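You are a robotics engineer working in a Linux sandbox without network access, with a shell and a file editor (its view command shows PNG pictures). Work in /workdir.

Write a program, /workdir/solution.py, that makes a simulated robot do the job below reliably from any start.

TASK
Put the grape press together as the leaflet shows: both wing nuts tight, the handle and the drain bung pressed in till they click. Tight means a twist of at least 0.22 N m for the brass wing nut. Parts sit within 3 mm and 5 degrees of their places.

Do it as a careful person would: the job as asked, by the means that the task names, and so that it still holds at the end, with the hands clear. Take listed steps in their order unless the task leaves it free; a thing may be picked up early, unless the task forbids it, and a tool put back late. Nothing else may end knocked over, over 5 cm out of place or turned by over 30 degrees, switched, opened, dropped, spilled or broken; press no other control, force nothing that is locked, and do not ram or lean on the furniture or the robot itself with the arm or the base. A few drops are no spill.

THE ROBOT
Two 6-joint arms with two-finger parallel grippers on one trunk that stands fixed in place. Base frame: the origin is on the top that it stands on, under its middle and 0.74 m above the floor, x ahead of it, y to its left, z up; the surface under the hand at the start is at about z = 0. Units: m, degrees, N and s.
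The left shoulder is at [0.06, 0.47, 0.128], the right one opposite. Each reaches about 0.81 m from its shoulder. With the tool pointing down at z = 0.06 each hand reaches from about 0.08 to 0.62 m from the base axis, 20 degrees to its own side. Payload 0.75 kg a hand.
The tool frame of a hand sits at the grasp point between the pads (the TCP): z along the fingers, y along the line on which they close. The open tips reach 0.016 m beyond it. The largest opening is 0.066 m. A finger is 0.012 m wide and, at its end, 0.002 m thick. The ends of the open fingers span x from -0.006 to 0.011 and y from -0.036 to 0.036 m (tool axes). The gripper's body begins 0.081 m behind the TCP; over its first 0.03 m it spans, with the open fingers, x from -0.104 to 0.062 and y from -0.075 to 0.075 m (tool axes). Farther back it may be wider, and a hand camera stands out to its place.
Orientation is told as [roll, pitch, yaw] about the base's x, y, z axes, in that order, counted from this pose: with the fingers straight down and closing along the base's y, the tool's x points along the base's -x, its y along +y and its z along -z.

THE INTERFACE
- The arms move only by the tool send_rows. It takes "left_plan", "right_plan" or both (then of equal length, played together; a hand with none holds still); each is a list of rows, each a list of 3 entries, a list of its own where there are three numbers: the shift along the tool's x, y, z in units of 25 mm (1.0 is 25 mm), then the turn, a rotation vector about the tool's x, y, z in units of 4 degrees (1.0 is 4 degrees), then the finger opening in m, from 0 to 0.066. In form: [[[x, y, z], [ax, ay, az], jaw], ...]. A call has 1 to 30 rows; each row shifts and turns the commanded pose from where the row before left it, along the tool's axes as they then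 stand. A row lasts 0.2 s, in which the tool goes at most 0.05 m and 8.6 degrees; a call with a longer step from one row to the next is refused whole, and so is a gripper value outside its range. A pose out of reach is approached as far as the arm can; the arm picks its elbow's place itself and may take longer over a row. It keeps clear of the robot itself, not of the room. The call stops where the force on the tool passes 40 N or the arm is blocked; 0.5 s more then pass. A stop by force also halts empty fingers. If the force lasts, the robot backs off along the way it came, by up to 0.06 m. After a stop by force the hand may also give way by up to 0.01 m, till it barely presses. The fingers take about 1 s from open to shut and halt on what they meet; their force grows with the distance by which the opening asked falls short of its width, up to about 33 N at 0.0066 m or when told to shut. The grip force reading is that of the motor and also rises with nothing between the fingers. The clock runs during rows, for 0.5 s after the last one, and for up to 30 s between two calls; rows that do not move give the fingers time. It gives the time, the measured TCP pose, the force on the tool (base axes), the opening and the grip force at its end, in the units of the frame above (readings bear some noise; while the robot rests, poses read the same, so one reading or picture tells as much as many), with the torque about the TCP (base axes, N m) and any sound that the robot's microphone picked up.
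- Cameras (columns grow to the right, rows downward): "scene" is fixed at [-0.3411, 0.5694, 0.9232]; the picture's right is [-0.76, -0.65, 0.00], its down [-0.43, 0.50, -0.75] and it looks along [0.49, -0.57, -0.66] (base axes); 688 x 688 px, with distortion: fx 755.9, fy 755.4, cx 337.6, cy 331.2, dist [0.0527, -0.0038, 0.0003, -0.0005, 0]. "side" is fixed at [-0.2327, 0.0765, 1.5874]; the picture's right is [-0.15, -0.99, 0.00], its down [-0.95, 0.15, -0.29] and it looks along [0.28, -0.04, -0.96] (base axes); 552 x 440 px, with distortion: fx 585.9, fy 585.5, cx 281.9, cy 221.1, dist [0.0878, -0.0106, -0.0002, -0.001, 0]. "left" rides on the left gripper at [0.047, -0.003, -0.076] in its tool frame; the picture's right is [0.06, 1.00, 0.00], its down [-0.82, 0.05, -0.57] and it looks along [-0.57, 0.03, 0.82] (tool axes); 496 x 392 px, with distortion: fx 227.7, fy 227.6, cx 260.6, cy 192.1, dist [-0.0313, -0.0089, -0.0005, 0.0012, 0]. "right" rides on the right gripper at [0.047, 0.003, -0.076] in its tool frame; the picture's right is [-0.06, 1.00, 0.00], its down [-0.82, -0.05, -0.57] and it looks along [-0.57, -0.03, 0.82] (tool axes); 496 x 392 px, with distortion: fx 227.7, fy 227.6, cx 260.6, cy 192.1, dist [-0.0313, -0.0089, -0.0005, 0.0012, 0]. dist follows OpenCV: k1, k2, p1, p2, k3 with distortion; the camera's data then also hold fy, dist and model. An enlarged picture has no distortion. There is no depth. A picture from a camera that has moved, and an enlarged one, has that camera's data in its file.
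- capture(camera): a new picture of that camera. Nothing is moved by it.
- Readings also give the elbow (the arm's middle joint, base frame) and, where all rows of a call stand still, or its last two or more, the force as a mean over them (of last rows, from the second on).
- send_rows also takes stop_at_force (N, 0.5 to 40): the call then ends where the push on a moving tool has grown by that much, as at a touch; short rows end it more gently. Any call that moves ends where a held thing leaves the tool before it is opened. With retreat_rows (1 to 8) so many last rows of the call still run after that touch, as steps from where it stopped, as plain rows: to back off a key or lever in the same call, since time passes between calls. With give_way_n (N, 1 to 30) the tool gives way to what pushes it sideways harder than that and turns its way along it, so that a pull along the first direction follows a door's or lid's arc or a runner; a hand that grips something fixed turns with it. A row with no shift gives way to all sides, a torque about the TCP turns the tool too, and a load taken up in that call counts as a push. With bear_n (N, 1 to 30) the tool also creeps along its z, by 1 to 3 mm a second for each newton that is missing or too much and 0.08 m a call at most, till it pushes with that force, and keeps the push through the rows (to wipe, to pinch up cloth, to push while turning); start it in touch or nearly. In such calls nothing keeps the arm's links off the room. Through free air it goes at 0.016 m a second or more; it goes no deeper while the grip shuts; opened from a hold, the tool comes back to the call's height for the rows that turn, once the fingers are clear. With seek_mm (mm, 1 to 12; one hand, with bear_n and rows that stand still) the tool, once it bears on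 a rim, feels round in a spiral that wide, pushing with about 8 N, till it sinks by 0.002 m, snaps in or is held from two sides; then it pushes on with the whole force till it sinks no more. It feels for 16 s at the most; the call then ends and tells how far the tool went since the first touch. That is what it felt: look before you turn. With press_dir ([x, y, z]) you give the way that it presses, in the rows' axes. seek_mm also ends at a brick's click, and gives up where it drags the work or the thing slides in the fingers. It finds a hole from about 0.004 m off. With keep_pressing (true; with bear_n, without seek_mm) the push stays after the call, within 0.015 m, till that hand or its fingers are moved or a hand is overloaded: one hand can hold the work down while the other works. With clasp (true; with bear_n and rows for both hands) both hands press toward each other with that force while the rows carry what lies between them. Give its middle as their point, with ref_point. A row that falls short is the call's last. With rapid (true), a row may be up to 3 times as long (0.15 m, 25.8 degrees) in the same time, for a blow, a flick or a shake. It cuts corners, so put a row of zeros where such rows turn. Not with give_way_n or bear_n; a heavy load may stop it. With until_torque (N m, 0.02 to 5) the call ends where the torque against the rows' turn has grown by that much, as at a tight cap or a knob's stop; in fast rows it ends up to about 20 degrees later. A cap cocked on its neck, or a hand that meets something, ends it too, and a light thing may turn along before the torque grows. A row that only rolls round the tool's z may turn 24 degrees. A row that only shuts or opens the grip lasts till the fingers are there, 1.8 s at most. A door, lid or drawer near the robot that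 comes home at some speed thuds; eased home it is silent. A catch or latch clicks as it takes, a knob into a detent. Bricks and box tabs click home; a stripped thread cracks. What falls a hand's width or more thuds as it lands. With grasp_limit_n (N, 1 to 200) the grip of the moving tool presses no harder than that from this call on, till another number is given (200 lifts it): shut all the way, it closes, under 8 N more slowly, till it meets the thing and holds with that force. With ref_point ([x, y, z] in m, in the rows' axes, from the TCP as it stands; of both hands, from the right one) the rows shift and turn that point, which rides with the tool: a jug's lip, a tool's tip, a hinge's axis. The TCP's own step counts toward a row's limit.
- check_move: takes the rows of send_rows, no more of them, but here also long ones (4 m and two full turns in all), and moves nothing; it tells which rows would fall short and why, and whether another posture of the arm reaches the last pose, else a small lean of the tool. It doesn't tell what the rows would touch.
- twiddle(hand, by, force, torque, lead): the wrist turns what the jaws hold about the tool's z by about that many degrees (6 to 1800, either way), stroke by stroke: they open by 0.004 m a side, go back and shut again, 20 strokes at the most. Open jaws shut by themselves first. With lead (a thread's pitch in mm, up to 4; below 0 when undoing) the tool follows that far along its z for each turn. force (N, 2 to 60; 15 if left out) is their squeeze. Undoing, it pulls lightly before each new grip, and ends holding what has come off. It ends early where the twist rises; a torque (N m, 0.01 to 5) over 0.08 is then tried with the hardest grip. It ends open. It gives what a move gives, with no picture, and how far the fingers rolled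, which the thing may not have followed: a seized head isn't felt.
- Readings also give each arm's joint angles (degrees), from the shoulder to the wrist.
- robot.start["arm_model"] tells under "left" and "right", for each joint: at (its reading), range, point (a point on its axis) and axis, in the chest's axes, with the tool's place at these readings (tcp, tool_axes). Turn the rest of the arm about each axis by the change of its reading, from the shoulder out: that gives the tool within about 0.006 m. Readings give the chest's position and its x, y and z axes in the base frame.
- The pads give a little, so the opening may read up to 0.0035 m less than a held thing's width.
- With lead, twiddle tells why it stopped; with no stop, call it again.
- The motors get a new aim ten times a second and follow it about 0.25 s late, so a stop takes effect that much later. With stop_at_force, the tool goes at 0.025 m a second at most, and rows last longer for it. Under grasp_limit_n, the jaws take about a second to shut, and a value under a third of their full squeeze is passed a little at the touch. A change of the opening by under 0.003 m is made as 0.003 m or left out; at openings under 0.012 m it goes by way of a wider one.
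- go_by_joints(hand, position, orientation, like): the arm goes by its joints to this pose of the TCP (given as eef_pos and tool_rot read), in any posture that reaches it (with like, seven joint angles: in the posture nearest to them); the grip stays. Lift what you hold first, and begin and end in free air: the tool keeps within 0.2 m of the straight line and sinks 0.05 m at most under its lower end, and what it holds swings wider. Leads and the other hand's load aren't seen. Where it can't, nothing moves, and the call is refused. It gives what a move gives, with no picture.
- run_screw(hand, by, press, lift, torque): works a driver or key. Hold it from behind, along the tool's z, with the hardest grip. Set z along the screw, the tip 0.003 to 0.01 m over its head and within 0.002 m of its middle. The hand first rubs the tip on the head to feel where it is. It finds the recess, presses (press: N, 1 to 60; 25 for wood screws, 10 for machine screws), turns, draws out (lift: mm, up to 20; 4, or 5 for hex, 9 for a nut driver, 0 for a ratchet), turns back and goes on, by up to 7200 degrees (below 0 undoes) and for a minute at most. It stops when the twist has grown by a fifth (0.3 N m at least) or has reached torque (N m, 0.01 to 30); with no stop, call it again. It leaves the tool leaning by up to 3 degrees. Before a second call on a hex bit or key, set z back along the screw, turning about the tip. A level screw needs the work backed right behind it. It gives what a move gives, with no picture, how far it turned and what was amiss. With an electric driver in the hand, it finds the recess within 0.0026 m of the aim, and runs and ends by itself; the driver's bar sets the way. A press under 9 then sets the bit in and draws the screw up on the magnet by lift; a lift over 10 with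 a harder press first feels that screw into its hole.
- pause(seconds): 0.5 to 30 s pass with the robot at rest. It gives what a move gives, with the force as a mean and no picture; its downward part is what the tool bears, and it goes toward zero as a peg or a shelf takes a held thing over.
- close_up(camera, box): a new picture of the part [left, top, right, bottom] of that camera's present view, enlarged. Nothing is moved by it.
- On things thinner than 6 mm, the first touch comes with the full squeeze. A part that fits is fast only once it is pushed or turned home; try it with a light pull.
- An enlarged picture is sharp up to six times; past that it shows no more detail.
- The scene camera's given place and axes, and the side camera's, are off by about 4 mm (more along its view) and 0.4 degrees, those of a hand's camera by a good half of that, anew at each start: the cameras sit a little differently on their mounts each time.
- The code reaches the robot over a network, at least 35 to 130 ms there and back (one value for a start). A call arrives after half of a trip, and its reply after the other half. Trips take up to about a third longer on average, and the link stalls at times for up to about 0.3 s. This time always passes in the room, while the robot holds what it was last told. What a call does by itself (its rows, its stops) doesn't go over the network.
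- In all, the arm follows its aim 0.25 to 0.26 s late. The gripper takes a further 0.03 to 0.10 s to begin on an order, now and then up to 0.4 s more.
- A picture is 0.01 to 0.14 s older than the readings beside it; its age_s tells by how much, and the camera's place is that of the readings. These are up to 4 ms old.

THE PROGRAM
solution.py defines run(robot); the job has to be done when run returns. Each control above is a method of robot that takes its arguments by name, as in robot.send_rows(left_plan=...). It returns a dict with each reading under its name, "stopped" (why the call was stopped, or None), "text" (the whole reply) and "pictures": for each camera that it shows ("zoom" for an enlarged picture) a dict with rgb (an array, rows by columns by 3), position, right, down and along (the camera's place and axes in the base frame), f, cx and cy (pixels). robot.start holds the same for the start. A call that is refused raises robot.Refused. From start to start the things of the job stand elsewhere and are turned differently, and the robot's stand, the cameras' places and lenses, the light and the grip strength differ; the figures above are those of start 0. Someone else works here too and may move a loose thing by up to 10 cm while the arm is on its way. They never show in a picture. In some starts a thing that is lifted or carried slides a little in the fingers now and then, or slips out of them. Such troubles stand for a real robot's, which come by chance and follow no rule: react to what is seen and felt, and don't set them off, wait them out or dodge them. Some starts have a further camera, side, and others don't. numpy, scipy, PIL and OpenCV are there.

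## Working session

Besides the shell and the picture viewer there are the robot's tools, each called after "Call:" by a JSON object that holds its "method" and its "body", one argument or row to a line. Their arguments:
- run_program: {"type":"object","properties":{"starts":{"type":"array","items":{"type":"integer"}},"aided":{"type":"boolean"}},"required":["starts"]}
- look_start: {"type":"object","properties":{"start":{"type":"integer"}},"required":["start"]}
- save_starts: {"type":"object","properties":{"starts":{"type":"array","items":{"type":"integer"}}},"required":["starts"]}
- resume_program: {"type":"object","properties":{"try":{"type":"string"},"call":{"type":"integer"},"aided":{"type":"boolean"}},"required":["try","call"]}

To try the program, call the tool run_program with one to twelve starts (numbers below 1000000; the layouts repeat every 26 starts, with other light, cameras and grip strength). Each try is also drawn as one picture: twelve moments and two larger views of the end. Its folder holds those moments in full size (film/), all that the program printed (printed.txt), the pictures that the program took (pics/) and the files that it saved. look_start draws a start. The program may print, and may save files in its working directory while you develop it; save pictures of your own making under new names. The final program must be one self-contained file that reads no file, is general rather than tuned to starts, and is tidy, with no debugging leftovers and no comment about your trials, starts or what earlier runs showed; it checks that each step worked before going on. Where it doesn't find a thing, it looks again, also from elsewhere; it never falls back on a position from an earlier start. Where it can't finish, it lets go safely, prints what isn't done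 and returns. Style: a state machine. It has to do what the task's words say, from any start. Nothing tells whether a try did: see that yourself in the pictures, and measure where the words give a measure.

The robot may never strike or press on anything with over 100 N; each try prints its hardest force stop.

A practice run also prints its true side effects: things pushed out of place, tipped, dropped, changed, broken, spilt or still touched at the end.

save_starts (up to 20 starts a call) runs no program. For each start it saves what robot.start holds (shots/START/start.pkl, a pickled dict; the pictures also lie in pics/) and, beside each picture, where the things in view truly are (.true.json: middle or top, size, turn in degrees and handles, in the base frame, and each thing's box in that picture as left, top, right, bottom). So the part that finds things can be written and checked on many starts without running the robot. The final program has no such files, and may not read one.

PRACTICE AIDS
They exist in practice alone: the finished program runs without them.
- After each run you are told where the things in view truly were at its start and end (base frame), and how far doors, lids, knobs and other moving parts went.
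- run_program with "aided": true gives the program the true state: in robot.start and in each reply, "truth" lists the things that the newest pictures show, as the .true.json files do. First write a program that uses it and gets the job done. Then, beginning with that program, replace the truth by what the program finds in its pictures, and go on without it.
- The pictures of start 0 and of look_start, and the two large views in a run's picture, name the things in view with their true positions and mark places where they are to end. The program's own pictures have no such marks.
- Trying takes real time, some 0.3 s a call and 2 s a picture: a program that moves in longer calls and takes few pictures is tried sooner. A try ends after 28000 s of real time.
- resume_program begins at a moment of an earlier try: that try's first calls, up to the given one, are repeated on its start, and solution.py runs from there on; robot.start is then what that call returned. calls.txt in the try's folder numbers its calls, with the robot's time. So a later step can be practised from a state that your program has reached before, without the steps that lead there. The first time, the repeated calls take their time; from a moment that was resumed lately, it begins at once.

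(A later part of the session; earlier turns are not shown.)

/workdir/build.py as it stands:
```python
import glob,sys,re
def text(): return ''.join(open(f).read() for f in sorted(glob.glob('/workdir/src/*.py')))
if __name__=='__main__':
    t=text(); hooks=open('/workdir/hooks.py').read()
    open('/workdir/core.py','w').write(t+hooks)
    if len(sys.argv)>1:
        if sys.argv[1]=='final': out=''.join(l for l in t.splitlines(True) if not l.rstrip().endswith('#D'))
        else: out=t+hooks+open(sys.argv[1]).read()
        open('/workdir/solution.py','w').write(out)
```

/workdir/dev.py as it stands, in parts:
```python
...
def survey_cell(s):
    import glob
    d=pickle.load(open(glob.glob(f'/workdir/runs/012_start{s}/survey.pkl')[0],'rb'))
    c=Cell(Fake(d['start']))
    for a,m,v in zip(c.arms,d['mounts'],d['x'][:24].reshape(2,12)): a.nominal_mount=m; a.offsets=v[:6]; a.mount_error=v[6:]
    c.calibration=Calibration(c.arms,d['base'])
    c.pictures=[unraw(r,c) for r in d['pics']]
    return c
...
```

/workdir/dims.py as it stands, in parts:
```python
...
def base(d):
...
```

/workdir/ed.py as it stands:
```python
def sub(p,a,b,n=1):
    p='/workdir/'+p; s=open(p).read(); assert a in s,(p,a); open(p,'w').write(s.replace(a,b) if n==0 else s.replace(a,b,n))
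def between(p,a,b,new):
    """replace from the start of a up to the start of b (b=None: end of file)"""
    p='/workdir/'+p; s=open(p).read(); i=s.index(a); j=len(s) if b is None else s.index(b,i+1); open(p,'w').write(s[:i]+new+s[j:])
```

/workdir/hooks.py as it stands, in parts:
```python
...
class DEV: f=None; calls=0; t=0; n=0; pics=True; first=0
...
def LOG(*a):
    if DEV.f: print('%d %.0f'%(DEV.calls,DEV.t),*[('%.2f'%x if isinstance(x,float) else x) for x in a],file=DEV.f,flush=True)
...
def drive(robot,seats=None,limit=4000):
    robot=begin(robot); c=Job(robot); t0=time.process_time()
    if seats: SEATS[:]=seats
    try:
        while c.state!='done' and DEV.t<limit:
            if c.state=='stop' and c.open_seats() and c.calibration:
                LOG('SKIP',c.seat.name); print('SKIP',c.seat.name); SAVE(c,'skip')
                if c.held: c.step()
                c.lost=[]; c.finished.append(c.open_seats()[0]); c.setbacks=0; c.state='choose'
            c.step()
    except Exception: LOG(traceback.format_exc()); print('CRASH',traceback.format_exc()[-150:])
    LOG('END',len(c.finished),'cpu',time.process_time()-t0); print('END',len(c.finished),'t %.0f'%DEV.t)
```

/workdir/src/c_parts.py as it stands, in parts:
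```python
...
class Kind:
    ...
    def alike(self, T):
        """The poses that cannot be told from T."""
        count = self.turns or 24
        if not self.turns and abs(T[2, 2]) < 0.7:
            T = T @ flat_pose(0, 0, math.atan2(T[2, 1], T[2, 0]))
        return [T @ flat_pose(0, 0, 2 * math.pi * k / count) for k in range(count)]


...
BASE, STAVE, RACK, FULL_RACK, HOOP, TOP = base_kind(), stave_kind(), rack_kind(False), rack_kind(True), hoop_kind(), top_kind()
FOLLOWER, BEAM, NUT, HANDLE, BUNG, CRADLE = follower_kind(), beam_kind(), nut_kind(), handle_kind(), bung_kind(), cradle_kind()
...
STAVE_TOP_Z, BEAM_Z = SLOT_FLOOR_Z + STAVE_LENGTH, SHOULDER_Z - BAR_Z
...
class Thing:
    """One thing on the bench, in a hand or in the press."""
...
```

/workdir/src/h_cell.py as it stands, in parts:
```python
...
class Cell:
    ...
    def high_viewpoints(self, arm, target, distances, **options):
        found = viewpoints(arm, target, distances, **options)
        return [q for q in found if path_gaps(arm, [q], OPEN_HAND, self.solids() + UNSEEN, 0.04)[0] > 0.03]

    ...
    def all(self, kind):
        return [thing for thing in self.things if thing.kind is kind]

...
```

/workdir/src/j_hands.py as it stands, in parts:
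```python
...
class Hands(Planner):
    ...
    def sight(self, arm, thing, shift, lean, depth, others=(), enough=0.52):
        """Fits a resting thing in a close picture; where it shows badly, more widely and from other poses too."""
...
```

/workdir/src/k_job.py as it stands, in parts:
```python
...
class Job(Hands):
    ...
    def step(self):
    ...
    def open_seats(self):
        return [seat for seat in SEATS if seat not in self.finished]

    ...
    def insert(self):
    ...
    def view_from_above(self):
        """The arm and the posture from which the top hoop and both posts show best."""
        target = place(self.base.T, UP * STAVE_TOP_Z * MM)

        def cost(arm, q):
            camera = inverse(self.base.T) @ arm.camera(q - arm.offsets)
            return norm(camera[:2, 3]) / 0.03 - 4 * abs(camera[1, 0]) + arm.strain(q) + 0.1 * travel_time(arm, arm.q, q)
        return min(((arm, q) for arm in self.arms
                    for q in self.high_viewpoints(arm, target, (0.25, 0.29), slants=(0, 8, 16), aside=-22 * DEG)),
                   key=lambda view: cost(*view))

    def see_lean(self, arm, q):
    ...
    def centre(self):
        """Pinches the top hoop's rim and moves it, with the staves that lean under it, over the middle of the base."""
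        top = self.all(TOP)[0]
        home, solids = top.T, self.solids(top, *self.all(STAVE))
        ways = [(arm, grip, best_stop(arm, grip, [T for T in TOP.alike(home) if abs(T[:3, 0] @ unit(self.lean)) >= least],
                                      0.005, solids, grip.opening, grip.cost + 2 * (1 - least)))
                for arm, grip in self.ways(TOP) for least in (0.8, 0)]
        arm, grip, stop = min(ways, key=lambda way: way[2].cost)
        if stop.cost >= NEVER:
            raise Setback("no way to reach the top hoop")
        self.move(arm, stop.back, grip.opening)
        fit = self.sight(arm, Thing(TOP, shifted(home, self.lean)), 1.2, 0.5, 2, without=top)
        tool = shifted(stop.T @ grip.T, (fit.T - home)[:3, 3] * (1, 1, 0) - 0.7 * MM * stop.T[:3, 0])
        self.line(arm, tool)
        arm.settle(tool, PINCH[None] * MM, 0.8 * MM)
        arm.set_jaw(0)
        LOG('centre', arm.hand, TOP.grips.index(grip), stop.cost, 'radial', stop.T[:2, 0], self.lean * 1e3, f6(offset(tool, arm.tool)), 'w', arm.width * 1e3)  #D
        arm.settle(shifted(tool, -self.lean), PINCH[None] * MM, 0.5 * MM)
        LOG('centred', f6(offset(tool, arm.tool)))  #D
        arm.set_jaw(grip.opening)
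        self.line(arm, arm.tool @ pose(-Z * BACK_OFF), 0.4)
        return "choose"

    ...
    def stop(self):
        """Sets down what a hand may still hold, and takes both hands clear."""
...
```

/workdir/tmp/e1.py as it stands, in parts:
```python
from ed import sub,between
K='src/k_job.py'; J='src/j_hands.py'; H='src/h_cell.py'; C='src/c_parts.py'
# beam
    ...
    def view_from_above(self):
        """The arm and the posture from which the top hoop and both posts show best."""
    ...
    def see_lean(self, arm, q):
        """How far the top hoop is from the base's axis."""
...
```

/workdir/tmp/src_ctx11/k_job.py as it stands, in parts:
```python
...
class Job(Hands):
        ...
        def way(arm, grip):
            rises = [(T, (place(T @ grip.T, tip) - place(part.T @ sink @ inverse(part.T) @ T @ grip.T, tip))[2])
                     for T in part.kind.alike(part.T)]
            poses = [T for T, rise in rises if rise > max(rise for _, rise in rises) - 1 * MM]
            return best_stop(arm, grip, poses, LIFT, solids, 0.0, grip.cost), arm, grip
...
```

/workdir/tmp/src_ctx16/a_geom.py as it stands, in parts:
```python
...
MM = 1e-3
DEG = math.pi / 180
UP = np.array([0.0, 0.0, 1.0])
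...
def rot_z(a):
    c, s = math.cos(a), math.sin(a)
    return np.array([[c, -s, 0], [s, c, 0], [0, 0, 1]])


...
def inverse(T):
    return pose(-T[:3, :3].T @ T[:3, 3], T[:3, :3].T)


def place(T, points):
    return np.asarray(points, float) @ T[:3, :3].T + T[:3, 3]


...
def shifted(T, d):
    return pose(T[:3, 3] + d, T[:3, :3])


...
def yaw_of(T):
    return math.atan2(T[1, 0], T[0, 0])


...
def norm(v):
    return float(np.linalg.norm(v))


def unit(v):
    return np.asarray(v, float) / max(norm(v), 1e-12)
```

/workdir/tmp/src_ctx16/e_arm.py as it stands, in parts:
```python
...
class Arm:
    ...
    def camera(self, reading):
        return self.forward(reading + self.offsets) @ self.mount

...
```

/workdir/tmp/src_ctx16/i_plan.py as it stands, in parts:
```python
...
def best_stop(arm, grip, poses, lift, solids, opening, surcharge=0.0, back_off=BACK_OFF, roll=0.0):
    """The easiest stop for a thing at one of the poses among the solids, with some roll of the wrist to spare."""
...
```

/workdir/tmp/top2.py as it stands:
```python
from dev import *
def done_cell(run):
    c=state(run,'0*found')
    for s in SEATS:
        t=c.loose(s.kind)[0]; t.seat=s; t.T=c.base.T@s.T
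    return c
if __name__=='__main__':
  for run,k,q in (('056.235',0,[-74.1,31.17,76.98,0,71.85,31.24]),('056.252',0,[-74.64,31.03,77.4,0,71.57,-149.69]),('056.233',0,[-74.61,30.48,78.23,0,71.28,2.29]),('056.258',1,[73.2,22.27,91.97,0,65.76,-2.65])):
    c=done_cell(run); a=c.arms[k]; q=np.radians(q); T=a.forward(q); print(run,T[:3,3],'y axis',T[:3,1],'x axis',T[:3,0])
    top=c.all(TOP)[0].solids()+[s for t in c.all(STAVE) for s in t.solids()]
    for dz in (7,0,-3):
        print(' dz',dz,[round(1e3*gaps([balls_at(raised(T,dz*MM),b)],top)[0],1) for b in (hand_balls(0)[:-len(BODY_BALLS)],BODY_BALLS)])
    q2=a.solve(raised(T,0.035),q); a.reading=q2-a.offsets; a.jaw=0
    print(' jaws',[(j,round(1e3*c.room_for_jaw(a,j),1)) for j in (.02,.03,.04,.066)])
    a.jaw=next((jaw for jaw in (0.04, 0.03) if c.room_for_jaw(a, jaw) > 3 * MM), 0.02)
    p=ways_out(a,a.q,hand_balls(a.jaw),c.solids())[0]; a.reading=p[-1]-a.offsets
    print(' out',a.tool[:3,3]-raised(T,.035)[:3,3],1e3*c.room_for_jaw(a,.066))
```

```bash
cd /workdir; cat > tmp/e2.py <<'E'
import sys; sys.path.insert(0,'/workdir')
from ed import *
sub('src/k_job.py','''        fit = self.sight(arm, Thing(TOP, shifted(home, self.lean)), 1.2, 0.5, 2, without=top)
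        tool = shifted(stop.T @ grip.T, (fit.T - home)[:3, 3] * (1, 1, 0) - 0.7 * MM * stop.T[:3, 0])
''','''        top.T = shifted(home, self.lean)
        fit = self.sight(arm, top, 1.2, 0.5, 2)
        top.T, seen = home, (fit.T - home)[:3, 3] * (1, 1, 0) if fit.share > 0.35 else self.lean
        tool = shifted(stop.T @ grip.T, seen - 0.7 * MM * stop.T[:3, 0])
''')
sub('src/k_job.py','''        return min(((arm, q) for arm in self.arms
                    for q in self.high_viewpoints(arm, target, (0.25, 0.29), slants=(0, 8, 16), aside=-22 * DEG)),
                   key=lambda view: cost(*view))
''','''        return min(((arm, q) for arm in self.arms
                    for q in self.high_viewpoints(arm, target, (0.25, 0.29, 0.33), slants=(0, 8, 16), aside=-22 * DEG)),
                   key=lambda view: cost(*view))
''')
E
python3 tmp/e2.py; grep -n "def viewpoints" -A22 src/f_space.py; grep -n "TOP" src/c_parts.py; cat dev.py | head -60; cat x_all.py
```

```text
231:BASE, STAVE, RACK, FULL_RACK, HOOP, TOP = base_kind(), stave_kind(), rack_kind(False), rack_kind(True), hoop_kind(), top_kind()
256:STAVE_TOP_Z, BEAM_Z = SLOT_FLOOR_Z + STAVE_LENGTH, SHOULDER_Z - BAR_Z
259:HOOP_SEAT = Seat("eared hoop", HOOP, 0, 0, SLEEVE_Z, 90 * DEG, [STUD_Z, SHOULDER_Z, STAVE_TOP_Z], STAVE_TOP_Z - 5)
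260:TOP_SEAT = Seat("top hoop", TOP, 0, 0, STAVE_TOP_Z - 16, 0, [STAVE_TOP_Z], STAVE_TOP_Z - 8)
261:FOLLOWER_SEAT = Seat("follower", FOLLOWER, 0, 0, DECK_Z, 0, [STAVE_TOP_Z + 3])
from core import *
from tools_m import montage, load
import pickle
np.set_printoptions(precision=2,suppress=True,linewidth=200)
def overlay(pic,placed,scale=1,blockers=(),gamma=0.75,spacing=3.,crop=None):
    """placed: (mesh, T in camera)"""
    im=(255*(pic.rgb/255.)**gamma).astype(np.uint8)
    if scale!=1: im=cv2.resize(im,None,fx=scale,fy=scale,interpolation=cv2.INTER_CUBIC)
    tri=triangles_in_view(list(placed)+list(blockers)); al=[]
    for m,T in placed:
        o=Outline(pic,m,T,tri,spacing=spacing/scale,limit=4000)
        uv=(pic.pixels(place(T,o.points))+.5)*scale-.5; al.append(uv)
        for u in np.round(uv).astype(int): cv2.circle(im,(int(u[0]),int(u[1])),0,(0,255,255),-1)
    if crop is not None:
        al=np.vstack(al)
        if len(al):
            lo=np.maximum(al.min(0)-crop,0).astype(int); hi=(al.max(0)+crop).astype(int); im=im[lo[1]:hi[1],lo[0]:hi[0]]
    return im
def fitsize(im,s): 
    k=s/max(im.shape[:2]); return cv2.resize(im,None,fx=k,fy=k,interpolation=cv2.INTER_AREA if k<1 else cv2.INTER_CUBIC)
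def fit_dims(maker,d,free,views,sig=(12,8,5,3,2,1.5,1,1),verbose=True,dsig=5.):
    """views: list of [picture, T_world_obj(list), prior sigma(6)]; pose nudge per view"""
    d=dict(d); d0=dict(d); X=[np.zeros(6) for v in views]; nf=len(free)
    for sg in sig:
        m=maker(d); dm=[(maker({**d,k:d[k]+0.05}).corners-m.corners)/0.05 for k in free]
        rows=[]
        for i,(pic,T,pr) in enumerate(views):
            Ci=inverse(pic.camera); Tc=Ci@nudged(T,X[i]); o=Outline(pic,m,Tc,triangles_in_view([(m,Tc)]),limit=1500)
            if len(o)==0: continue
            uv=pic.pixels(place(Tc,o.points)); c,w=edge_candidates(pic,o,uv,int(max(3,2.5*sg)))
            J=np.zeros((len(o),nf+6*len(views)))
            for k in range(nf):
                e=m.edges[o.edge]; dp=dm[k][e[:,0]]*(1-o.share[:,None])+dm[k][e[:,1]]*o.share[:,None]
                J[:,k]=((pic.pixels(place(Tc,o.points+dp*0.01))-uv)*o.normal).sum(1)/0.01
            for k in range(6):
                v=X[i].copy(); v[k]+=1e-5
                J[:,nf+6*i+k]=((pic.pixels(place(Ci@nudged(T,v),o.points))-uv)*o.normal).sum(1)/1e-5
            rows.append((J,c,w))
        J,c,w=(np.concatenate(a) for a in zip(*rows))
        P=np.r_[np.full(nf,1/dsig**2),np.concatenate([1/np.array(v[2])**2 for v in views])]; x0=np.r_[[d[k]-d0[k] for k in free],np.concatenate(X)]
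        dx=np.zeros(len(P))
        for it in range(8):
            r=c-(J@dx)[:,None]; p=w*np.exp(-.5*(r/sg)**2); p/=p.sum(1,keepdims=True)+0.15; W=p.sum(1); t=(p*c).sum(1)
            H=J.T@(J*W[:,None])/(4*sg**2)+np.diag(P); dx=np.linalg.solve(H,J.T@t/(4*sg**2)-P*x0)
        for k,n in enumerate(free): d[n]+=dx[k]
        for i in range(len(views)): X[i]+=dx[nf+6*i:nf+6*i+6]
    sd=np.sqrt(np.diag(np.linalg.inv(H)))
    if verbose: print(', '.join(f'{n}={d[n]:.1f}({sd[k]:.1f})' for k,n in enumerate(free)),' inl %.2f'%W.mean())
    return d,[nudged(v[1],x) for v,x in zip(views,X)]
class Fake:
    def __init__(self,start): self.start=start
def survey_cell(s):
    import glob
    d=pickle.load(open(glob.glob(f'/workdir/runs/012_start{s}/survey.pkl')[0],'rb'))
    c=Cell(Fake(d['start']))
    for a,m,v in zip(c.arms,d['mounts'],d['x'][:24].reshape(2,12)): a.nominal_mount=m; a.offsets=v[:6]; a.mount_error=v[6:]
    c.calibration=Calibration(c.arms,d['base'])
    c.pictures=[unraw(r,c) for r in d['pics']]
    return c
def unraw(r,c):

def run(robot): drive(robot)
```

```bash
cd /workdir; grep -n "def viewpoints" -A22 src/*.py | cut -c1-200; grep -n "def top_kind" -A14 src/c_parts.py; sed -n 60,120p dev.py; grep -n "def best_stop" -A32 src/i_plan.py
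```

```text
src/g_find.py:169:def viewpoints(arm, target, distances, slants=(0, 20, 40), aside=-13 * DEG):
src/g_find.py-170-    """Postures from which the hand camera has the target between the open fingers."""
src/g_find.py-171-    toward, found = rot_y(aside), []
src/g_find.py-172-    for slant in slants:
src/g_find.py-173-        for bearing in np.arange(0, 360, 45) if slant else (0,):
src/g_find.py-174-            for spin in np.arange(0, 360, 30):
src/g_find.py-175-                R = rot_z(bearing * DEG) @ rot_y(slant * DEG) @ rot_z(spin * DEG) @ FINGERS_DOWN
src/g_find.py-176-                for distance in distances:
src/g_find.py-177-                    T = pose(target - R[:, 2] * distance, R @ toward.T) @ pose(-arm.mount[:3, 3])
src/g_find.py-178-                    found += [q for q in arm.postures(T) if q[4] > 20 * DEG and abs(q[3]) < 80 * DEG and q[2] > 50 * DEG]
src/g_find.py-179-    return found
src/g_find.py-180-
src/g_find.py-181-
src/g_find.py-182-def travel_time(arm, a, b):
src/g_find.py-183-    d = offset(arm.forward(a), arm.forward(b))
src/g_find.py-184-    return max(norm(d[:3]) / 0.16, np.abs(a - b).max() / (37 * DEG))
140:def top_kind():
141-    pieces = [lathe([(69.5, 0), (69.5, 19), (54.6, 19), (54.6, 16), (66, 16), (66, 0)], TIN, 48, closed=True)]
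142-    grips = [Grip((62, 0, 18), closing, -Z, tilt, 15, 31, abs(tilt - 10) / 40) for closing in (X, -X) for tilt in (0, 12, 24)]
143-    grips += [Grip((62, 0, 18), rot_y(14 * DEG) @ closing, rot_y(14 * DEG) @ -Z, tilt, 16, 31, 1, False)
144-              for closing in (X, -X) for tilt in (0, 12, 24)]
145-    return Kind("top hoop", pieces, [tube(69.5, 0, 19, 66), tube(69.5, 16, 19, 54.6)], 0,
146-                mass=0.12, centre_z=12, grips=grips, presses=presses(19, 62))
147-
148-
149-def follower_kind():
150-    pieces = [lathe([(47.5, 0), (50.5, 3), (50.5, 14)], OAK, 48), lathe([(15, 5), (15, 83.6)], OAK),
151-              lathe([(11, 80), (11, 84)], STEEL)]
152-    grips = [Grip((0, 0, 73), Y, -Z, tilt, 30, 46, abs(tilt - 8) / 40) for tilt in (-10, 0, 10, 20, 30, 40)]
153-    grips += [Grip((0, 0, 58), Y, -Z, tilt, 30, 46, 1, False) for tilt in (-85, -72, 72, 85)]
154-    return Kind("follower", pieces, [tube(50.5, 0, 14), tube(15, 0, 84)], 0, mass=0.12, centre_z=25, grips=grips,
def unraw(r,c):
    p=Picture(r,r['camera'])
    if r['hand']: p.arm=c.arms[HANDS.index(r['hand'])]; p.reading=r['reading']; p.width=r['width']
    return p
def bright(rgb,g=.7): return (255*(rgb/255.)**g).astype(np.uint8)
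def found_cell(s):
    import os
    f=f'/workdir/tmp/things_{s}.pkl'
    if not os.path.exists(f):
        c=survey_cell(s); c.find_things()
        pickle.dump((c.robot.start,[(a.nominal_mount,a.offsets,a.mount_error) for a in c.arms],[([n for n,v in globals().items() if v is t.kind and n.isupper()][0],t.T) for t in c.things]),open(f,'wb'))
    st,A,th=pickle.load(open(f,'rb')); c=Job(Fake(st))
    for a,v in zip(c.arms,A): a.nominal_mount,a.offsets,a.mount_error=v
    c.things=[Thing(globals()[n],T) for n,T in th]; c.base=c.things[0]; c.calibration=Calibration(c.arms,c.base.T)
    return c
LAY=[2,3,5,6,7,9,12,14,16,19,22,23]
def shot(f):
    z=np.load(f); d=dict(rgb=cv2.imdecode(z['jpg'],1),f=z['f'][0],fy=z['f'][1],cx=z['c'][0],cy=z['c'][1])
    if len(z['dist']): d['dist']=z['dist']
    p=Picture(d,z['cam'],z['white']); p.width=float(z['width']); p.tool=z['tool']; return p,z['Ts']
def shots(pat):
    import glob; return [shot(f) for f in sorted(glob.glob('/workdir/runs/'+pat+'.npz'))]
def run_cell(run):
    """the state saved after look in a run, with the survey pictures rebuilt from pics/"""
    import glob,json,core
    from PIL import Image
    f=sorted(glob.glob(f'/workdir/runs/{run}/s/*_found.pkl'))[0]; n=int(os.path.basename(f)[:4])
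    robot=Fake(None); robot.Refused=KeyError
    c=RESTORE(f,robot); pics=[]
    for p in sorted(glob.glob(f'/workdir/runs/{run}/pics/*.png')):
        k,cam=os.path.basename(p)[:-4].split('_')[:2]
        if not 11<int(k)<=n or cam=='zoom': continue
        d=json.load(open(p[:-4]+'.json')); d['rgb']=np.array(Image.open(p).convert('RGB'))
        a=next((a for a in c.arms if a.hand==cam),None)
        pic=Picture(d,white=a.white if a else None)
        if a:
            T=pic.camera@inverse(a.nominal_mount); o=a.offsets; a.offsets=o*0
            pic.arm,pic.width=a,0.066; pic.reading=max(a.postures(T) or [a.solve(T,a.reading)],key=lambda q:q[4]); a.offsets=o
        pics.append(pic)
    return c,pics
_found_cell=found_cell
def found_cell(s):
    import glob
    f=sorted(glob.glob('/workdir/runs/*_start*/s/*_found.pkl'))
    f=[x for x in f if int(x.split('_start')[1].split('/')[0])%26==s]
    if not f: return _found_cell(s)
    robot=Fake(None); robot.Refused=KeyError
    c=RESTORE(f[-1],robot); j=Job.__new__(Job); j.__dict__.update(c.__dict__); return j
def state(run,pat):
    import glob
    robot=Fake(None); robot.Refused=KeyError
    c=RESTORE(sorted(glob.glob(f'/workdir/runs/{run.replace(".","_start")}/s/{pat}*.pkl'))[0],robot); j=Job.__new__(Job); j.__dict__.update(c.__dict__); return j
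32:def best_stop(arm, grip, poses, lift, solids, opening, surcharge=0.0, back_off=BACK_OFF, roll=0.0):
33-    """The easiest stop for a thing at one of the poses among the solids, with some roll of the wrist to spare."""
34-    best, open_hand, shut_hand = Stop(), hand_balls(opening), hand_balls(grip.width)
35-    for stop in sorted(reachable_stops(arm, grip, poses, lift, back_off, roll), key=lambda stop: stop.cost):
36-        if stop.cost >= best.cost:
37-            break
38-        tool = stop.T @ grip.T
39-        sweep = [arm_balls(arm, q, open_hand) for q in np.linspace(stop.at, stop.back, 4)]
40-        sweep += [arm_balls(arm, arm.solve(raised(tool, s * lift), stop.at + s * (stop.lifted - stop.at)), shut_hand)
41-                  for s in np.linspace(0, 1, 2 + int(lift / 0.02))[1:]]
42-        room = min(gaps(sweep, near(solids, tool[:3, 3]), 0.01, floor=-0.005).min(), gaps(sweep[:1], []).min() * 3)
43-        guarded = gaps([balls_at(arm.forward(q - arm.offsets), OPEN_HAND) for q in (stop.at, stop.back)], GUARDED, floor=-1).min()
44-        stop.cost += (max(0.0, 0.009 - room) / 0.004) ** 2 + (max(0.0, 0.004 - guarded) / 0.003) ** 2
45-        if room > 1.5 * MM and stop.cost < best.cost:
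46-            best = stop
47-    best.cost += surcharge
48-    return best
49-
50-
51-class Transfer:
52-    """One arm's way to bring a thing from where it is to its seat, or to the pose `rest` on the bench."""
53-
54-    def __init__(self, arm, thing, grip, take, leave, rest=None):
55-        self.arm, self.thing, self.grip, self.take, self.leave = arm, thing, grip, take, leave
56-        self.cost, self.rest = grip.cost + take.cost + leave.cost, rest
57-        if self.cost < NEVER:
58-            self.cost += 0.05 * travel_time(arm, take.lifted, leave.lifted) + 0.8 * (min(take.lifted[4], leave.lifted[4]) < 0)
59-
60-
61-def resting_poses(kind, set_down, xs, ys, yaw_step):
62-    rest, tip = set_down
63-    yaws = np.arange(0, 360 if min(rest[2, 2], tip[2, 2]) < 0.99 else 180 if kind.turns else 1, yaw_step) * DEG
64-    return [flat_pose(x, y, yaw) @ rest for x, y, yaw in itertools.product(xs, ys, yaws)]
```

```bash
cd /workdir; python3 build.py x_all.py; cat > tmp/top4.py <<'E'
import sys; sys.path[:0]=['/workdir','/workdir/tmp']
from top2 import *
for run in ('056.235','056.252','056.233','056.258','056.241','056.248','056.251','056.238','054.181'):
  try: c=done_cell(run)
  except Exception as e: print(run,e); continue
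  for a in c.arms: a.reading=c.home(a)-a.offsets
  for stage in ('full','top'):
    if stage=='top': c.things=[t for t in c.things if t.kind not in (FOLLOWER,BEAM,NUT,HANDLE,BUNG)]
    t0=time.time()
    a,q=c.view_from_above(); cam=inverse(c.base.T)@a.camera(q-a.offsets)
    out=[]
    top=c.all(TOP)[0]
    for ang in (0,90,180,270):
        lean=rot_z(ang*DEG)@X*2*MM
        home, solids = top.T, c.solids(top, *c.all(STAVE))
        ways = [(arm, grip, best_stop(arm, grip, [T for T in TOP.alike(home) if abs(T[:3, 0] @ unit(lean)) >= least],
                                      0.005, solids, grip.opening, grip.cost + 2 * (1 - least)))
                for arm, grip in c.ways(TOP) for least in (0.8, 0)]
        arm, grip, stop = min(ways, key=lambda way: way[2].cost)
        out.append('%s g%d c%.1f az%.0f'%(arm.hand[0],TOP.grips.index(grip),stop.cost,yaw_of(stop.T)/DEG if stop.T is not None else -999))
    print(run,c.base.T[:2,3],'yaw %.0f'%(yaw_of(c.base.T)/DEG),stage,a.hand,cam[:3,3],'%.2f'%cam[1,0],out,'%.1fs'%(time.time()-t0))
E
./py tmp/top4.py
```

```text
056.235 [0.3 0. ] yaw 1 full left [0.   0.   0.38] -0.89 ['l g6 c1.4 az151', 'l g6 c3.0 az151', 'l g6 c1.4 az151', 'l g6 c3.0 az151'] 5.2s
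056.235 [0.3 0. ] yaw 1 top left [0.   0.   0.38] -0.89 ['l g1 c0.4 az31', 'l g1 c0.4 az121', 'l g1 c0.4 az31', 'l g1 c0.4 az121'] 1.5s
056.252 [ 0.3  -0.01] yaw -1 full right [0.   0.   0.38] -0.89 ['l g6 c1.4 az149', 'l g6 c3.0 az149', 'l g6 c1.4 az149', 'l g6 c3.0 az149'] 5.2s
056.252 [ 0.3  -0.01] yaw -1 top right [0.   0.   0.38] -0.89 ['l g4 c0.4 az149', 'l g1 c0.4 az119', 'l g4 c0.4 az149', 'l g1 c0.4 az119'] 1.4s
056.233 [0.29 0.  ] yaw 1 full right [ 0.   -0.    0.38] -0.90 ['l g6 c1.4 az151', 'l g6 c3.0 az151', 'l g6 c1.4 az151', 'l g6 c3.0 az151'] 5.0s
056.233 [0.29 0.  ] yaw 1 top right [ 0.   -0.    0.38] -0.90 ['l g1 c0.4 az31', 'l g1 c0.4 az121', 'l g1 c0.4 az31', 'l g1 c0.4 az121'] 1.4s
056.258 [ 0.29 -0.05] yaw -0 full right [0.   0.   0.38] -1.00 ['l g6 c1.4 az150', 'l g6 c3.0 az150', 'l g6 c1.4 az150', 'l g6 c3.0 az150'] 5.1s
056.258 [ 0.29 -0.05] yaw -0 top right [0.   0.   0.38] -1.00 ['r g1 c0.4 az150', 'r g1 c0.4 az120', 'r g1 c0.4 az150', 'r g1 c0.4 az120'] 1.3s
056.241 [ 0.29 -0.05] yaw -0 full right [-0.    0.    0.38] -1.00 ['l g6 c1.4 az150', 'l g6 c3.0 az150', 'l g6 c1.4 az150', 'l g6 c3.0 az150'] 5.6s
056.241 [ 0.29 -0.05] yaw -0 top right [-0.    0.    0.38] -1.00 ['r g1 c0.4 az150', 'r g1 c0.4 az120', 'r g1 c0.4 az150', 'r g1 c0.4 az120'] 1.5s
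056.248 [0.29 0.  ] yaw 1 full left [ 0.   -0.    0.38] -0.89 ['l g6 c1.4 az151', 'l g6 c3.0 az151', 'l g6 c1.4 az151', 'l g6 c3.0 az151'] 5.5s
056.248 [0.29 0.  ] yaw 1 top left [ 0.   -0.    0.38] -0.89 ['l g1 c0.4 az31', 'l g1 c0.4 az121', 'l g1 c0.4 az31', 'l g1 c0.4 az121'] 1.4s
056.251 [0.29 0.  ] yaw 1 full right [-0.02 -0.02  0.38] -0.97 ['l g6 c1.4 az151', 'l g6 c3.0 az151', 'l g6 c1.4 az151', 'l g6 c3.0 az151'] 5.1s
056.251 [0.29 0.  ] yaw 1 top right [-0.02 -0.02  0.38] -0.97 ['l g1 c0.4 az31', 'l g1 c0.4 az121', 'l g1 c0.4 az31', 'l g1 c0.4 az121'] 1.4s
056.238 [0.3 0. ] yaw 1 full right [-0.02 -0.02  0.38] -0.98 ['l g6 c1.4 az151', 'l g6 c3.0 az151', 'l g6 c1.4 az151', 'l g6 c3.0 az151'] 5.2s
056.238 [0.3 0. ] yaw 1 top right [-0.02 -0.02  0.38] -0.98 ['l g1 c0.4 az31', 'l g1 c0.4 az121', 'l g1 c0.4 az31', 'l g1 c0.4 az121'] 1.4s
054.181 [0.3 0. ] yaw 1 full right [-0.02 -0.02  0.38] -0.98 ['l g6 c1.4 az151', 'l g6 c3.0 az151', 'l g6 c1.4 az151', 'l g6 c3.0 az151'] 5.4s
054.181 [0.3 0. ] yaw 1 top right [-0.02 -0.02  0.38] -0.98 ['l g1 c0.4 az31', 'l g1 c0.4 az121', 'l g1 c0.4 az31', 'l g1 c0.4 az121'] 1.4s
```

```bash
cd /workdir; cat > x_exp.py <<'E'

def run(robot):
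    c=drive(robot)
    if c.open_seats(): return
    try:
        target=place(c.base.T,UP*STAVE_TOP_Z*MM)
        LOG('EXP views')
        for arm in c.arms:
            qs=c.high_viewpoints(arm,target,(0.25,),slants=(0,8),aside=-22*DEG)
            qs=[q for q in qs if abs((inverse(c.base.T)@arm.camera(q-arm.offsets))[1,0])>0.8]
            qs.sort(key=lambda q: norm((inverse(c.base.T)@arm.camera(q-arm.offsets))[:2,3]))
            for q in qs[:1]+qs[3:4]: c.see_lean(arm,q)
        ang=np.random.RandomState(int(abs(c.base.T[0,3])*1e7)%99991).uniform(0,6.28)
        LOG('EXP displace')
        c.lean=rot_z(ang)@X*2.5*MM
        c.alignings=4; c.state='centre'
        while c.state not in('done','stop'): c.step()
        while c.state!='done': c.step()
    except Exception: LOG(traceback.format_exc())
E
python3 - <<'E'
import sys; sys.path.insert(0,'/workdir')
from ed import *
sub('hooks.py',"print('END',len(c.finished),'t %.0f'%DEV.t)","print('END',len(c.finished),'t %.0f'%DEV.t); return c")
E
python3 build.py x_exp.py
```

```text
(no output)
```

Call:
{"method": "run_program", "body": {
  "starts": [260,261,264,266,267,269,271,273]
}}

```text
start 260: the program ran to its end; ended at 1736 s after 870 calls; force stops 0; side effects: none; picture: runs/057_start260/film.png
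truly, at the start (base frame, m): oak stave middle [0.083, 0.144, 0.066], turned -80.0 degrees; oak stave middle [0.134, 0.153, 0.066], turned -80.0 degrees; oak stave middle [0.091, 0.098, 0.066], turned -80.0 degrees; oak stave middle [0.143, 0.108, 0.066], turned -80.0 degrees; oak stave middle [0.1, 0.053, 0.066], turned -80.0 degrees; oak stave middle [0.151, 0.062, 0.066], turned -80.0 degrees; oak stave middle [0.187, -0.304, 0.066], turned -84.0 degrees; oak stave middle [0.239, -0.298, 0.066], turned -84.0 degrees; oak stave middle [0.192, -0.349, 0.066], turned -84.0 degrees; oak stave middle [0.244, -0.344, 0.066], turned -84.0 degrees; oak stave middle [0.197, -0.395, 0.066], turned -84.0 degrees; oak stave middle [0.249, -0.39, 0.066], turned -84.0 degrees; black eared hoop middle [0.425, 0.051, 0.008], turned -83.0 degrees; tinned top hoop middle [0.426, -0.221, 0.01], turned 79.0 degrees; press follower middle [0.439, -0.531, 0.042], turned -156.0 degrees; red press beam middle [0.377, 0.071, 0.044], turned 98.0 degrees
truly, at the end (base frame, m): oak stave middle [0.239, -0.085, 0.07], turned -15.0 degrees; oak stave middle [0.31, -0.044, 0.07], turned -105.0 degrees; oak stave middle [0.239, -0.115, 0.07], turned 15.0 degrees; oak stave middle [0.28, -0.155, 0.07], turned 75.0 degrees; oak stave middle [0.336, -0.141, 0.07], turned -45.0 degrees; oak stave middle [0.28, -0.044, 0.07], turned -74.0 degrees; oak stave middle [0.254, -0.141, 0.07], turned -135.0 degrees; oak stave middle [0.254, -0.059, 0.07], turned -45.0 degrees; oak stave middle [0.336, -0.059, 0.07], turned -135.0 degrees; oak stave middle [0.31, -0.155, 0.07], turned -75.0 degrees; oak stave middle [0.351, -0.115, 0.07], turned -16.0 degrees; oak stave middle [0.351, -0.085,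 0.07], turned 15.0 degrees; black eared hoop middle [0.295, -0.099, 0.07], turned -90.0 degrees; tinned top hoop middle [0.294, -0.099, 0.121], turned 66.0 degrees; press follower middle [0.294, -0.1, 0.072], turned -157.0 degrees; red press beam middle [0.294, -0.099, 0.163], turned -90.0 degrees
END 20 t 1639

start 261: the program ran to its end; ended at 1796 s after 931 calls; force stops 0; side effects: none; picture: runs/057_start261/film.png
truly, at the start (base frame, m): oak stave middle [0.187, 0.308, 0.066], turned -84.0 degrees; oak stave middle [0.239, 0.313, 0.066], turned -84.0 degrees; oak stave middle [0.192, 0.262, 0.066], turned -84.0 degrees; oak stave middle [0.244, 0.267, 0.066], turned -84.0 degrees; oak stave middle [0.197, 0.216, 0.066], turned -84.0 degrees; oak stave middle [0.249, 0.222, 0.066], turned -84.0 degrees; oak stave middle [0.218, -0.187, 0.066], turned -98.0 degrees; oak stave middle [0.269, -0.193, 0.066], turned -98.0 degrees; oak stave middle [0.212, -0.232, 0.066], turned -98.0 degrees; oak stave middle [0.263, -0.239, 0.066], turned -98.0 degrees; oak stave middle [0.206, -0.278, 0.066], turned -98.0 degrees; oak stave middle [0.257, -0.285, 0.066], turned -98.0 degrees; black eared hoop middle [0.394, 0.188, 0.008], turned -83.0 degrees; tinned top hoop middle [0.418, -0.279, 0.01], turned -63.0 degrees; press follower middle [0.235, -0.547, 0.042], turned 29.0 degrees; red press beam middle [0.513, 0.456, 0.044], turned -101.0 degrees
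truly, at the end (base frame, m): oak stave middle [0.239, -0.015, 0.07], turned -165.0 degrees; oak stave middle [0.31, 0.056, 0.07], turned -105.0 degrees; oak stave middle [0.254, 0.041, 0.07], turned -45.0 degrees; oak stave middle [0.336, 0.041, 0.07], turned -135.0 degrees; oak stave middle [0.254, -0.041, 0.07], turned -135.0 degrees; oak stave middle [0.28, 0.056, 0.07], turned -75.0 degrees; oak stave middle [0.28, -0.055, 0.07], turned -105.0 degrees; oak stave middle [0.309, -0.055, 0.07], turned 105.0 degrees; oak stave middle [0.335, -0.04, 0.07], turned -45.0 degrees; oak stave middle [0.239, 0.015, 0.07], turned -15.0 degrees; oak stave middle [0.351, 0.015, 0.07], turned -165.0 degrees; oak stave middle [0.35, -0.015, 0.07], turned -15.0 degrees; black eared hoop middle [0.294, 0.0, 0.07], turned -90.0 degrees; tinned top hoop middle [0.294, 0.003, 0.121], turned -114.0 degrees; press follower middle [0.296, 0.0, 0.072], turned 14.0 degrees; red press beam middle [0.295, 0.001, 0.163], turned -90.0 degrees
Setback in take: the fingers missed the wing nut
Setback in take: the wing nut lies another way
END 20 t 1615

start 264: the program ran to its end; ended at 1854 s after 943 calls; force stops 0; side effects: none; picture: runs/057_start264/film.png
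truly, at the start (base frame, m): oak stave middle [0.191, 0.203, 0.066], turned -94.0 degrees; oak stave middle [0.243, 0.199, 0.066], turned -94.0 degrees; oak stave middle [0.187, 0.157, 0.066], turned -94.0 degrees; oak stave middle [0.239, 0.153, 0.066], turned -94.0 degrees; oak stave middle [0.184, 0.111, 0.066], turned -94.0 degrees; oak stave middle [0.236, 0.107, 0.066], turned -94.0 degrees; oak stave middle [0.206, -0.203, 0.066], turned -92.0 degrees; oak stave middle [0.258, -0.205, 0.066], turned -92.0 degrees; oak stave middle [0.205, -0.249, 0.066], turned -92.0 degrees; oak stave middle [0.257, -0.251, 0.066], turned -92.0 degrees; oak stave middle [0.203, -0.295, 0.066], turned -92.0 degrees; oak stave middle [0.255, -0.297, 0.066], turned -92.0 degrees; black eared hoop middle [0.411, 0.115, 0.008], turned -82.0 degrees; tinned top hoop middle [0.398, -0.189, 0.01], turned -97.0 degrees; press follower middle [0.315, -0.401, 0.042], turned -87.0 degrees; red press beam middle [0.39, 0.488, 0.044], turned -154.0 degrees
truly, at the end (base frame, m): oak stave middle [0.336, 0.041, 0.07], turned -134.0 degrees; oak stave middle [0.239, -0.015, 0.07], turned -165.0 degrees; oak stave middle [0.255, 0.04, 0.07], turned -45.0 degrees; oak stave middle [0.254, -0.041, 0.07], turned -135.0 degrees; oak stave middle [0.28, 0.054, 0.07], turned -75.0 degrees; oak stave middle [0.31, 0.055, 0.07], turned -104.0 degrees; oak stave middle [0.28, -0.056, 0.07], turned -105.0 degrees; oak stave middle [0.336, -0.041, 0.07], turned -45.0 degrees; oak stave middle [0.24, 0.015, 0.07], turned -15.0 degrees; oak stave middle [0.351, -0.015, 0.07], turned -15.0 degrees; oak stave middle [0.351, 0.015, 0.07], turned -165.0 degrees; oak stave middle [0.31, -0.056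, 0.07], turned 105.0 degrees; black eared hoop middle [0.295, 0.001, 0.07], turned -90.0 degrees; tinned top hoop middle [0.297, -0.003, 0.121], turned -160.0 degrees; press follower middle [0.294, 0.0, 0.072], turned -87.0 degrees; red press beam middle [0.295, -0.001, 0.163], turned 90.0 degrees
Setback in insert: stopped in row 8 (left hand): the held thing left t
END 20 t 1657

start 266: the program ran to its end; ended at 1792 s after 945 calls; force stops 0; side effects: none; picture: runs/057_start266/film.png
truly, at the start (base frame, m): oak stave middle [0.113, 0.135, 0.066], turned -99.0 degrees; oak stave middle [0.164, 0.127, 0.066], turned -99.0 degrees; oak stave middle [0.106, 0.089, 0.066], turned -99.0 degrees; oak stave middle [0.157, 0.081, 0.066], turned -99.0 degrees; oak stave middle [0.099, 0.044, 0.066], turned -99.0 degrees; oak stave middle [0.151, 0.036, 0.066], turned -99.0 degrees; oak stave middle [0.088, -0.236, 0.066], turned -83.0 degrees; oak stave middle [0.14, -0.229, 0.066], turned -83.0 degrees; oak stave middle [0.094, -0.281, 0.066], turned -83.0 degrees; oak stave middle [0.146, -0.275, 0.066], turned -83.0 degrees; oak stave middle [0.1, -0.327, 0.066], turned -83.0 degrees; oak stave middle [0.152, -0.32, 0.066], turned -83.0 degrees; black eared hoop middle [0.395, 0.02, 0.008], turned -66.0 degrees; tinned top hoop middle [0.411, -0.361, 0.01], turned -90.0 degrees; press follower middle [0.114, -0.675, 0.042], turned 160.0 degrees; red press beam middle [0.2, 0.241, 0.056], turned -1.0 degrees
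truly, at the end (base frame, m): oak stave middle [0.351, -0.165, 0.07], turned 166.0 degrees; oak stave middle [0.31, -0.094, 0.07], turned -105.0 degrees; oak stave middle [0.239, -0.165, 0.07], turned -165.0 degrees; oak stave middle [0.28, -0.206, 0.07], turned 75.0 degrees; oak stave middle [0.336, -0.191, 0.07], turned -45.0 degrees; oak stave middle [0.28, -0.094, 0.07], turned -74.0 degrees; oak stave middle [0.254, -0.191, 0.07], turned -135.0 degrees; oak stave middle [0.239, -0.135, 0.07], turned -15.0 degrees; oak stave middle [0.35, -0.135, 0.07], turned -165.0 degrees; oak stave middle [0.254, -0.109, 0.07], turned -44.0 degrees; oak stave middle [0.31, -0.206, 0.07], turned -75.0 degrees; oak stave middle [0.336, -0.109, 0.07], turned -135.0 degrees; black eared hoop middle [0.296, -0.15, 0.07], turned -90.0 degrees; tinned top hoop middle [0.294, -0.151, 0.121], turned -102.0 degrees; press follower middle [0.296, -0.15, 0.072], turned 114.0 degrees; red press beam middle [0.295, -0.149, 0.163], turned -90.0 degrees
Setback in take: the top hoop is not where it was
END 20 t 1676

start 267: the program ran to its end; ended at 1860 s after 957 calls; force stops 0; side effects: none; picture: runs/057_start267/film.png
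truly, at the start (base frame, m): oak stave middle [0.234, 0.266, 0.066], turned -93.0 degrees; oak stave middle [0.286, 0.264, 0.066], turned -93.0 degrees; oak stave middle [0.232, 0.22, 0.066], turned -93.0 degrees; oak stave middle [0.284, 0.218, 0.066], turned -93.0 degrees; oak stave middle [0.23, 0.174, 0.066], turned -93.0 degrees; oak stave middle [0.282, 0.172, 0.066], turned -93.0 degrees; oak stave middle [0.134, -0.135, 0.066], turned -121.0 degrees; oak stave middle [0.179, -0.162, 0.066], turned -121.0 degrees; oak stave middle [0.111, -0.175, 0.066], turned -121.0 degrees; oak stave middle [0.155, -0.202, 0.066], turned -121.0 degrees; oak stave middle [0.087, -0.215, 0.066], turned -121.0 degrees; oak stave middle [0.132, -0.241, 0.066], turned -121.0 degrees; black eared hoop middle [0.395, 0.165, 0.008], turned -90.0 degrees; tinned top hoop middle [0.335, -0.287, 0.01], turned -79.0 degrees; press follower middle [0.528, -0.386, 0.042], turned 101.0 degrees; red press beam middle [0.145, 0.112, 0.044], turned -101.0 degrees
truly, at the end (base frame, m): oak stave middle [0.239, -0.035, 0.07], turned 164.0 degrees; oak stave middle [0.254, -0.009, 0.07], turned 135.0 degrees; oak stave middle [0.28, 0.006, 0.07], turned -75.0 degrees; oak stave middle [0.239, -0.065, 0.07], turned -165.0 degrees; oak stave middle [0.254, -0.091, 0.07], turned -134.0 degrees; oak stave middle [0.336, -0.009, 0.07], turned -135.0 degrees; oak stave middle [0.31, 0.005, 0.07], turned -105.0 degrees; oak stave middle [0.28, -0.106, 0.07], turned -105.0 degrees; oak stave middle [0.31, -0.106, 0.07], turned 105.0 degrees; oak stave middle [0.351, -0.035, 0.07], turned 15.0 degrees; oak stave middle [0.351, -0.065, 0.07], turned -15.0 degrees; oak stave middle [0.336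, -0.091, 0.07], turned -45.0 degrees; black eared hoop middle [0.294, -0.05, 0.07], turned -90.0 degrees; tinned top hoop middle [0.295, -0.051, 0.121], turned 86.0 degrees; press follower middle [0.295, -0.051, 0.072], turned 161.0 degrees; red press beam middle [0.295, -0.051, 0.163], turned 90.0 degrees
Setback in take: the eared hoop is not where it was
END 20 t 1780

start 269: the program ran to its end; ended at 2159 s after 1140 calls; force stops 0; side effects: none; picture: runs/057_start269/film.png
truly, at the start (base frame, m): oak stave middle [0.211, 0.38, 0.066], turned -128.0 degrees; oak stave middle [0.252, 0.348, 0.066], turned -128.0 degrees; oak stave middle [0.183, 0.344, 0.066], turned -128.0 degrees; oak stave middle [0.224, 0.312, 0.066], turned -128.0 degrees; oak stave middle [0.154, 0.308, 0.066], turned -128.0 degrees; oak stave middle [0.195, 0.276, 0.066], turned -128.0 degrees; oak stave middle [0.231, -0.091, 0.066], turned -85.0 degrees; oak stave middle [0.283, -0.087, 0.066], turned -85.0 degrees; oak stave middle [0.235, -0.137, 0.066], turned -85.0 degrees; oak stave middle [0.287, -0.133, 0.066], turned -85.0 degrees; oak stave middle [0.239, -0.183, 0.066], turned -85.0 degrees; oak stave middle [0.291, -0.179, 0.066], turned -85.0 degrees; black eared hoop middle [0.398, 0.295, 0.008], turned 84.0 degrees; tinned top hoop middle [0.432, -0.198, 0.01], turned 178.0 degrees; press follower middle [0.483, -0.352, 0.042], turned -107.0 degrees; red press beam middle [0.396, 0.468, 0.044], turned -89.0 degrees
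truly, at the end (base frame, m): oak stave middle [0.335, 0.14, 0.07], turned -135.0 degrees; oak stave middle [0.31, 0.044, 0.07], turned 105.0 degrees; oak stave middle [0.351, 0.115, 0.07], turned -164.0 degrees; oak stave middle [0.254, 0.059, 0.07], turned -134.0 degrees; oak stave middle [0.336, 0.059, 0.07], turned -45.0 degrees; oak stave middle [0.28, 0.156, 0.07], turned -75.0 degrees; oak stave middle [0.28, 0.044, 0.07], turned -105.0 degrees; oak stave middle [0.254, 0.141, 0.07], turned -45.0 degrees; oak stave middle [0.31, 0.156, 0.07], turned 75.0 degrees; oak stave middle [0.238, 0.115, 0.07], turned -15.0 degrees; oak stave middle [0.239, 0.085, 0.07], turned 15.0 degrees; oak stave middle [0.35, 0.085, 0.07], turned -15.0 degrees; black eared hoop middle [0.294, 0.1, 0.07], turned 90.0 degrees; tinned top hoop middle [0.295, 0.099, 0.121], turned -45.0 degrees; press follower middle [0.293, 0.1, 0.072], turned -152.0 degrees; red press beam middle [0.294, 0.1, 0.163], turned -90.0 degrees
Setback in take: the follower is not where it was
END 20 t 2115

start 271: the program ran to its end; ended at 2050 s after 1003 calls; force stops 0; side effects: none; picture: runs/057_start271/film.png
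truly, at the start (base frame, m): oak stave middle [0.133, 0.226, 0.066], turned -98.0 degrees; oak stave middle [0.184, 0.219, 0.066], turned -98.0 degrees; oak stave middle [0.126, 0.181, 0.066], turned -98.0 degrees; oak stave middle [0.178, 0.174, 0.066], turned -98.0 degrees; oak stave middle [0.12, 0.135, 0.066], turned -98.0 degrees; oak stave middle [0.171, 0.128, 0.066], turned -98.0 degrees; oak stave middle [0.07, -0.166, 0.066], turned -61.0 degrees; oak stave middle [0.115, -0.141, 0.066], turned -61.0 degrees; oak stave middle [0.092, -0.206, 0.066], turned -61.0 degrees; oak stave middle [0.137, -0.181, 0.066], turned -61.0 degrees; oak stave middle [0.114, -0.247, 0.066], turned -61.0 degrees; oak stave middle [0.16, -0.222, 0.066], turned -61.0 degrees; black eared hoop middle [0.395, 0.21, 0.008], turned -88.0 degrees; tinned top hoop middle [0.443, -0.186, 0.01], turned -89.0 degrees; press follower middle [0.498, -0.359, 0.042], turned -174.0 degrees; red press beam middle [0.503, 0.262, 0.044], turned 10.0 degrees
truly, at the end (base frame, m): oak stave middle [0.31, 0.056, 0.07], turned -105.0 degrees; oak stave middle [0.241, -0.014, 0.07], turned -165.0 degrees; oak stave middle [0.336, 0.041, 0.07], turned -135.0 degrees; oak stave middle [0.255, -0.04, 0.07], turned -135.0 degrees; oak stave middle [0.254, 0.041, 0.07], turned -44.0 degrees; oak stave middle [0.28, 0.056, 0.07], turned -75.0 degrees; oak stave middle [0.335, -0.041, 0.07], turned -45.0 degrees; oak stave middle [0.28, -0.054, 0.07], turned -105.0 degrees; oak stave middle [0.24, 0.015, 0.07], turned -15.0 degrees; oak stave middle [0.351, -0.015, 0.07], turned -15.0 degrees; oak stave middle [0.351, 0.015, 0.07], turned -165.0 degrees; oak stave middle [0.31, -0.055, 0.07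], turned 105.0 degrees; black eared hoop middle [0.294, 0.0, 0.07], turned -90.0 degrees; tinned top hoop middle [0.297, 0.004, 0.121], turned 35.0 degrees; press follower middle [0.295, 0.001, 0.072], turned -97.0 degrees; red press beam middle [0.295, 0.0, 0.163], turned 90.0 degrees
END 20 t 1860

start 273: the program ran to its end; ended at 1783 s after 960 calls; force stops 0; side effects: none; picture: runs/057_start273/film.png
truly, at the start (base frame, m): oak stave middle [0.198, 0.188, 0.066], turned -100.0 degrees; oak stave middle [0.249, 0.179, 0.066], turned -100.0 degrees; oak stave middle [0.19, 0.143, 0.066], turned -100.0 degrees; oak stave middle [0.241, 0.134, 0.066], turned -100.0 degrees; oak stave middle [0.182, 0.097, 0.066], turned -100.0 degrees; oak stave middle [0.233, 0.088, 0.066], turned -100.0 degrees; oak stave middle [0.227, -0.243, 0.066], turned -89.0 degrees; oak stave middle [0.279, -0.243, 0.066], turned -89.0 degrees; oak stave middle [0.227, -0.289, 0.066], turned -89.0 degrees; oak stave middle [0.279, -0.289, 0.066], turned -89.0 degrees; oak stave middle [0.228, -0.335, 0.066], turned -89.0 degrees; oak stave middle [0.28, -0.335, 0.066], turned -89.0 degrees; black eared hoop middle [0.422, 0.109, 0.008], turned -87.0 degrees; tinned top hoop middle [0.412, -0.26, 0.01], turned -101.0 degrees; press follower middle [0.322, -0.444, 0.042], turned -99.0 degrees; red press beam middle [0.463, 0.118, 0.044], turned 76.0 degrees
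truly, at the end (base frame, m): oak stave middle [0.239, -0.035, 0.07], turned 165.0 degrees; oak stave middle [0.254, -0.009, 0.07], turned 135.0 degrees; oak stave middle [0.254, -0.091, 0.07], turned -134.0 degrees; oak stave middle [0.239, -0.065, 0.07], turned -165.0 degrees; oak stave middle [0.31, 0.006, 0.07], turned -105.0 degrees; oak stave middle [0.28, 0.006, 0.07], turned -76.0 degrees; oak stave middle [0.28, -0.106, 0.07], turned -105.0 degrees; oak stave middle [0.336, -0.091, 0.07], turned -45.0 degrees; oak stave middle [0.336, -0.009, 0.07], turned -135.0 degrees; oak stave middle [0.351, -0.065, 0.07], turned -15.0 degrees; oak stave middle [0.31, -0.106, 0.07], turned -75.0 degrees; oak stave middle [0.351, -0.035, 0.07], turned 15.0 degrees; black eared hoop middle [0.295, -0.05, 0.07], turned -90.0 degrees; tinned top hoop middle [0.295, -0.049, 0.121], turned -150.0 degrees; press follower middle [0.296, -0.049, 0.072], turned -85.0 degrees; red press beam middle [0.295, -0.049, 0.163], turned 90.0 degrees
Setback in put_down: stopped in row 9 (right hand): the held thing lef
END 20 t 1720
```

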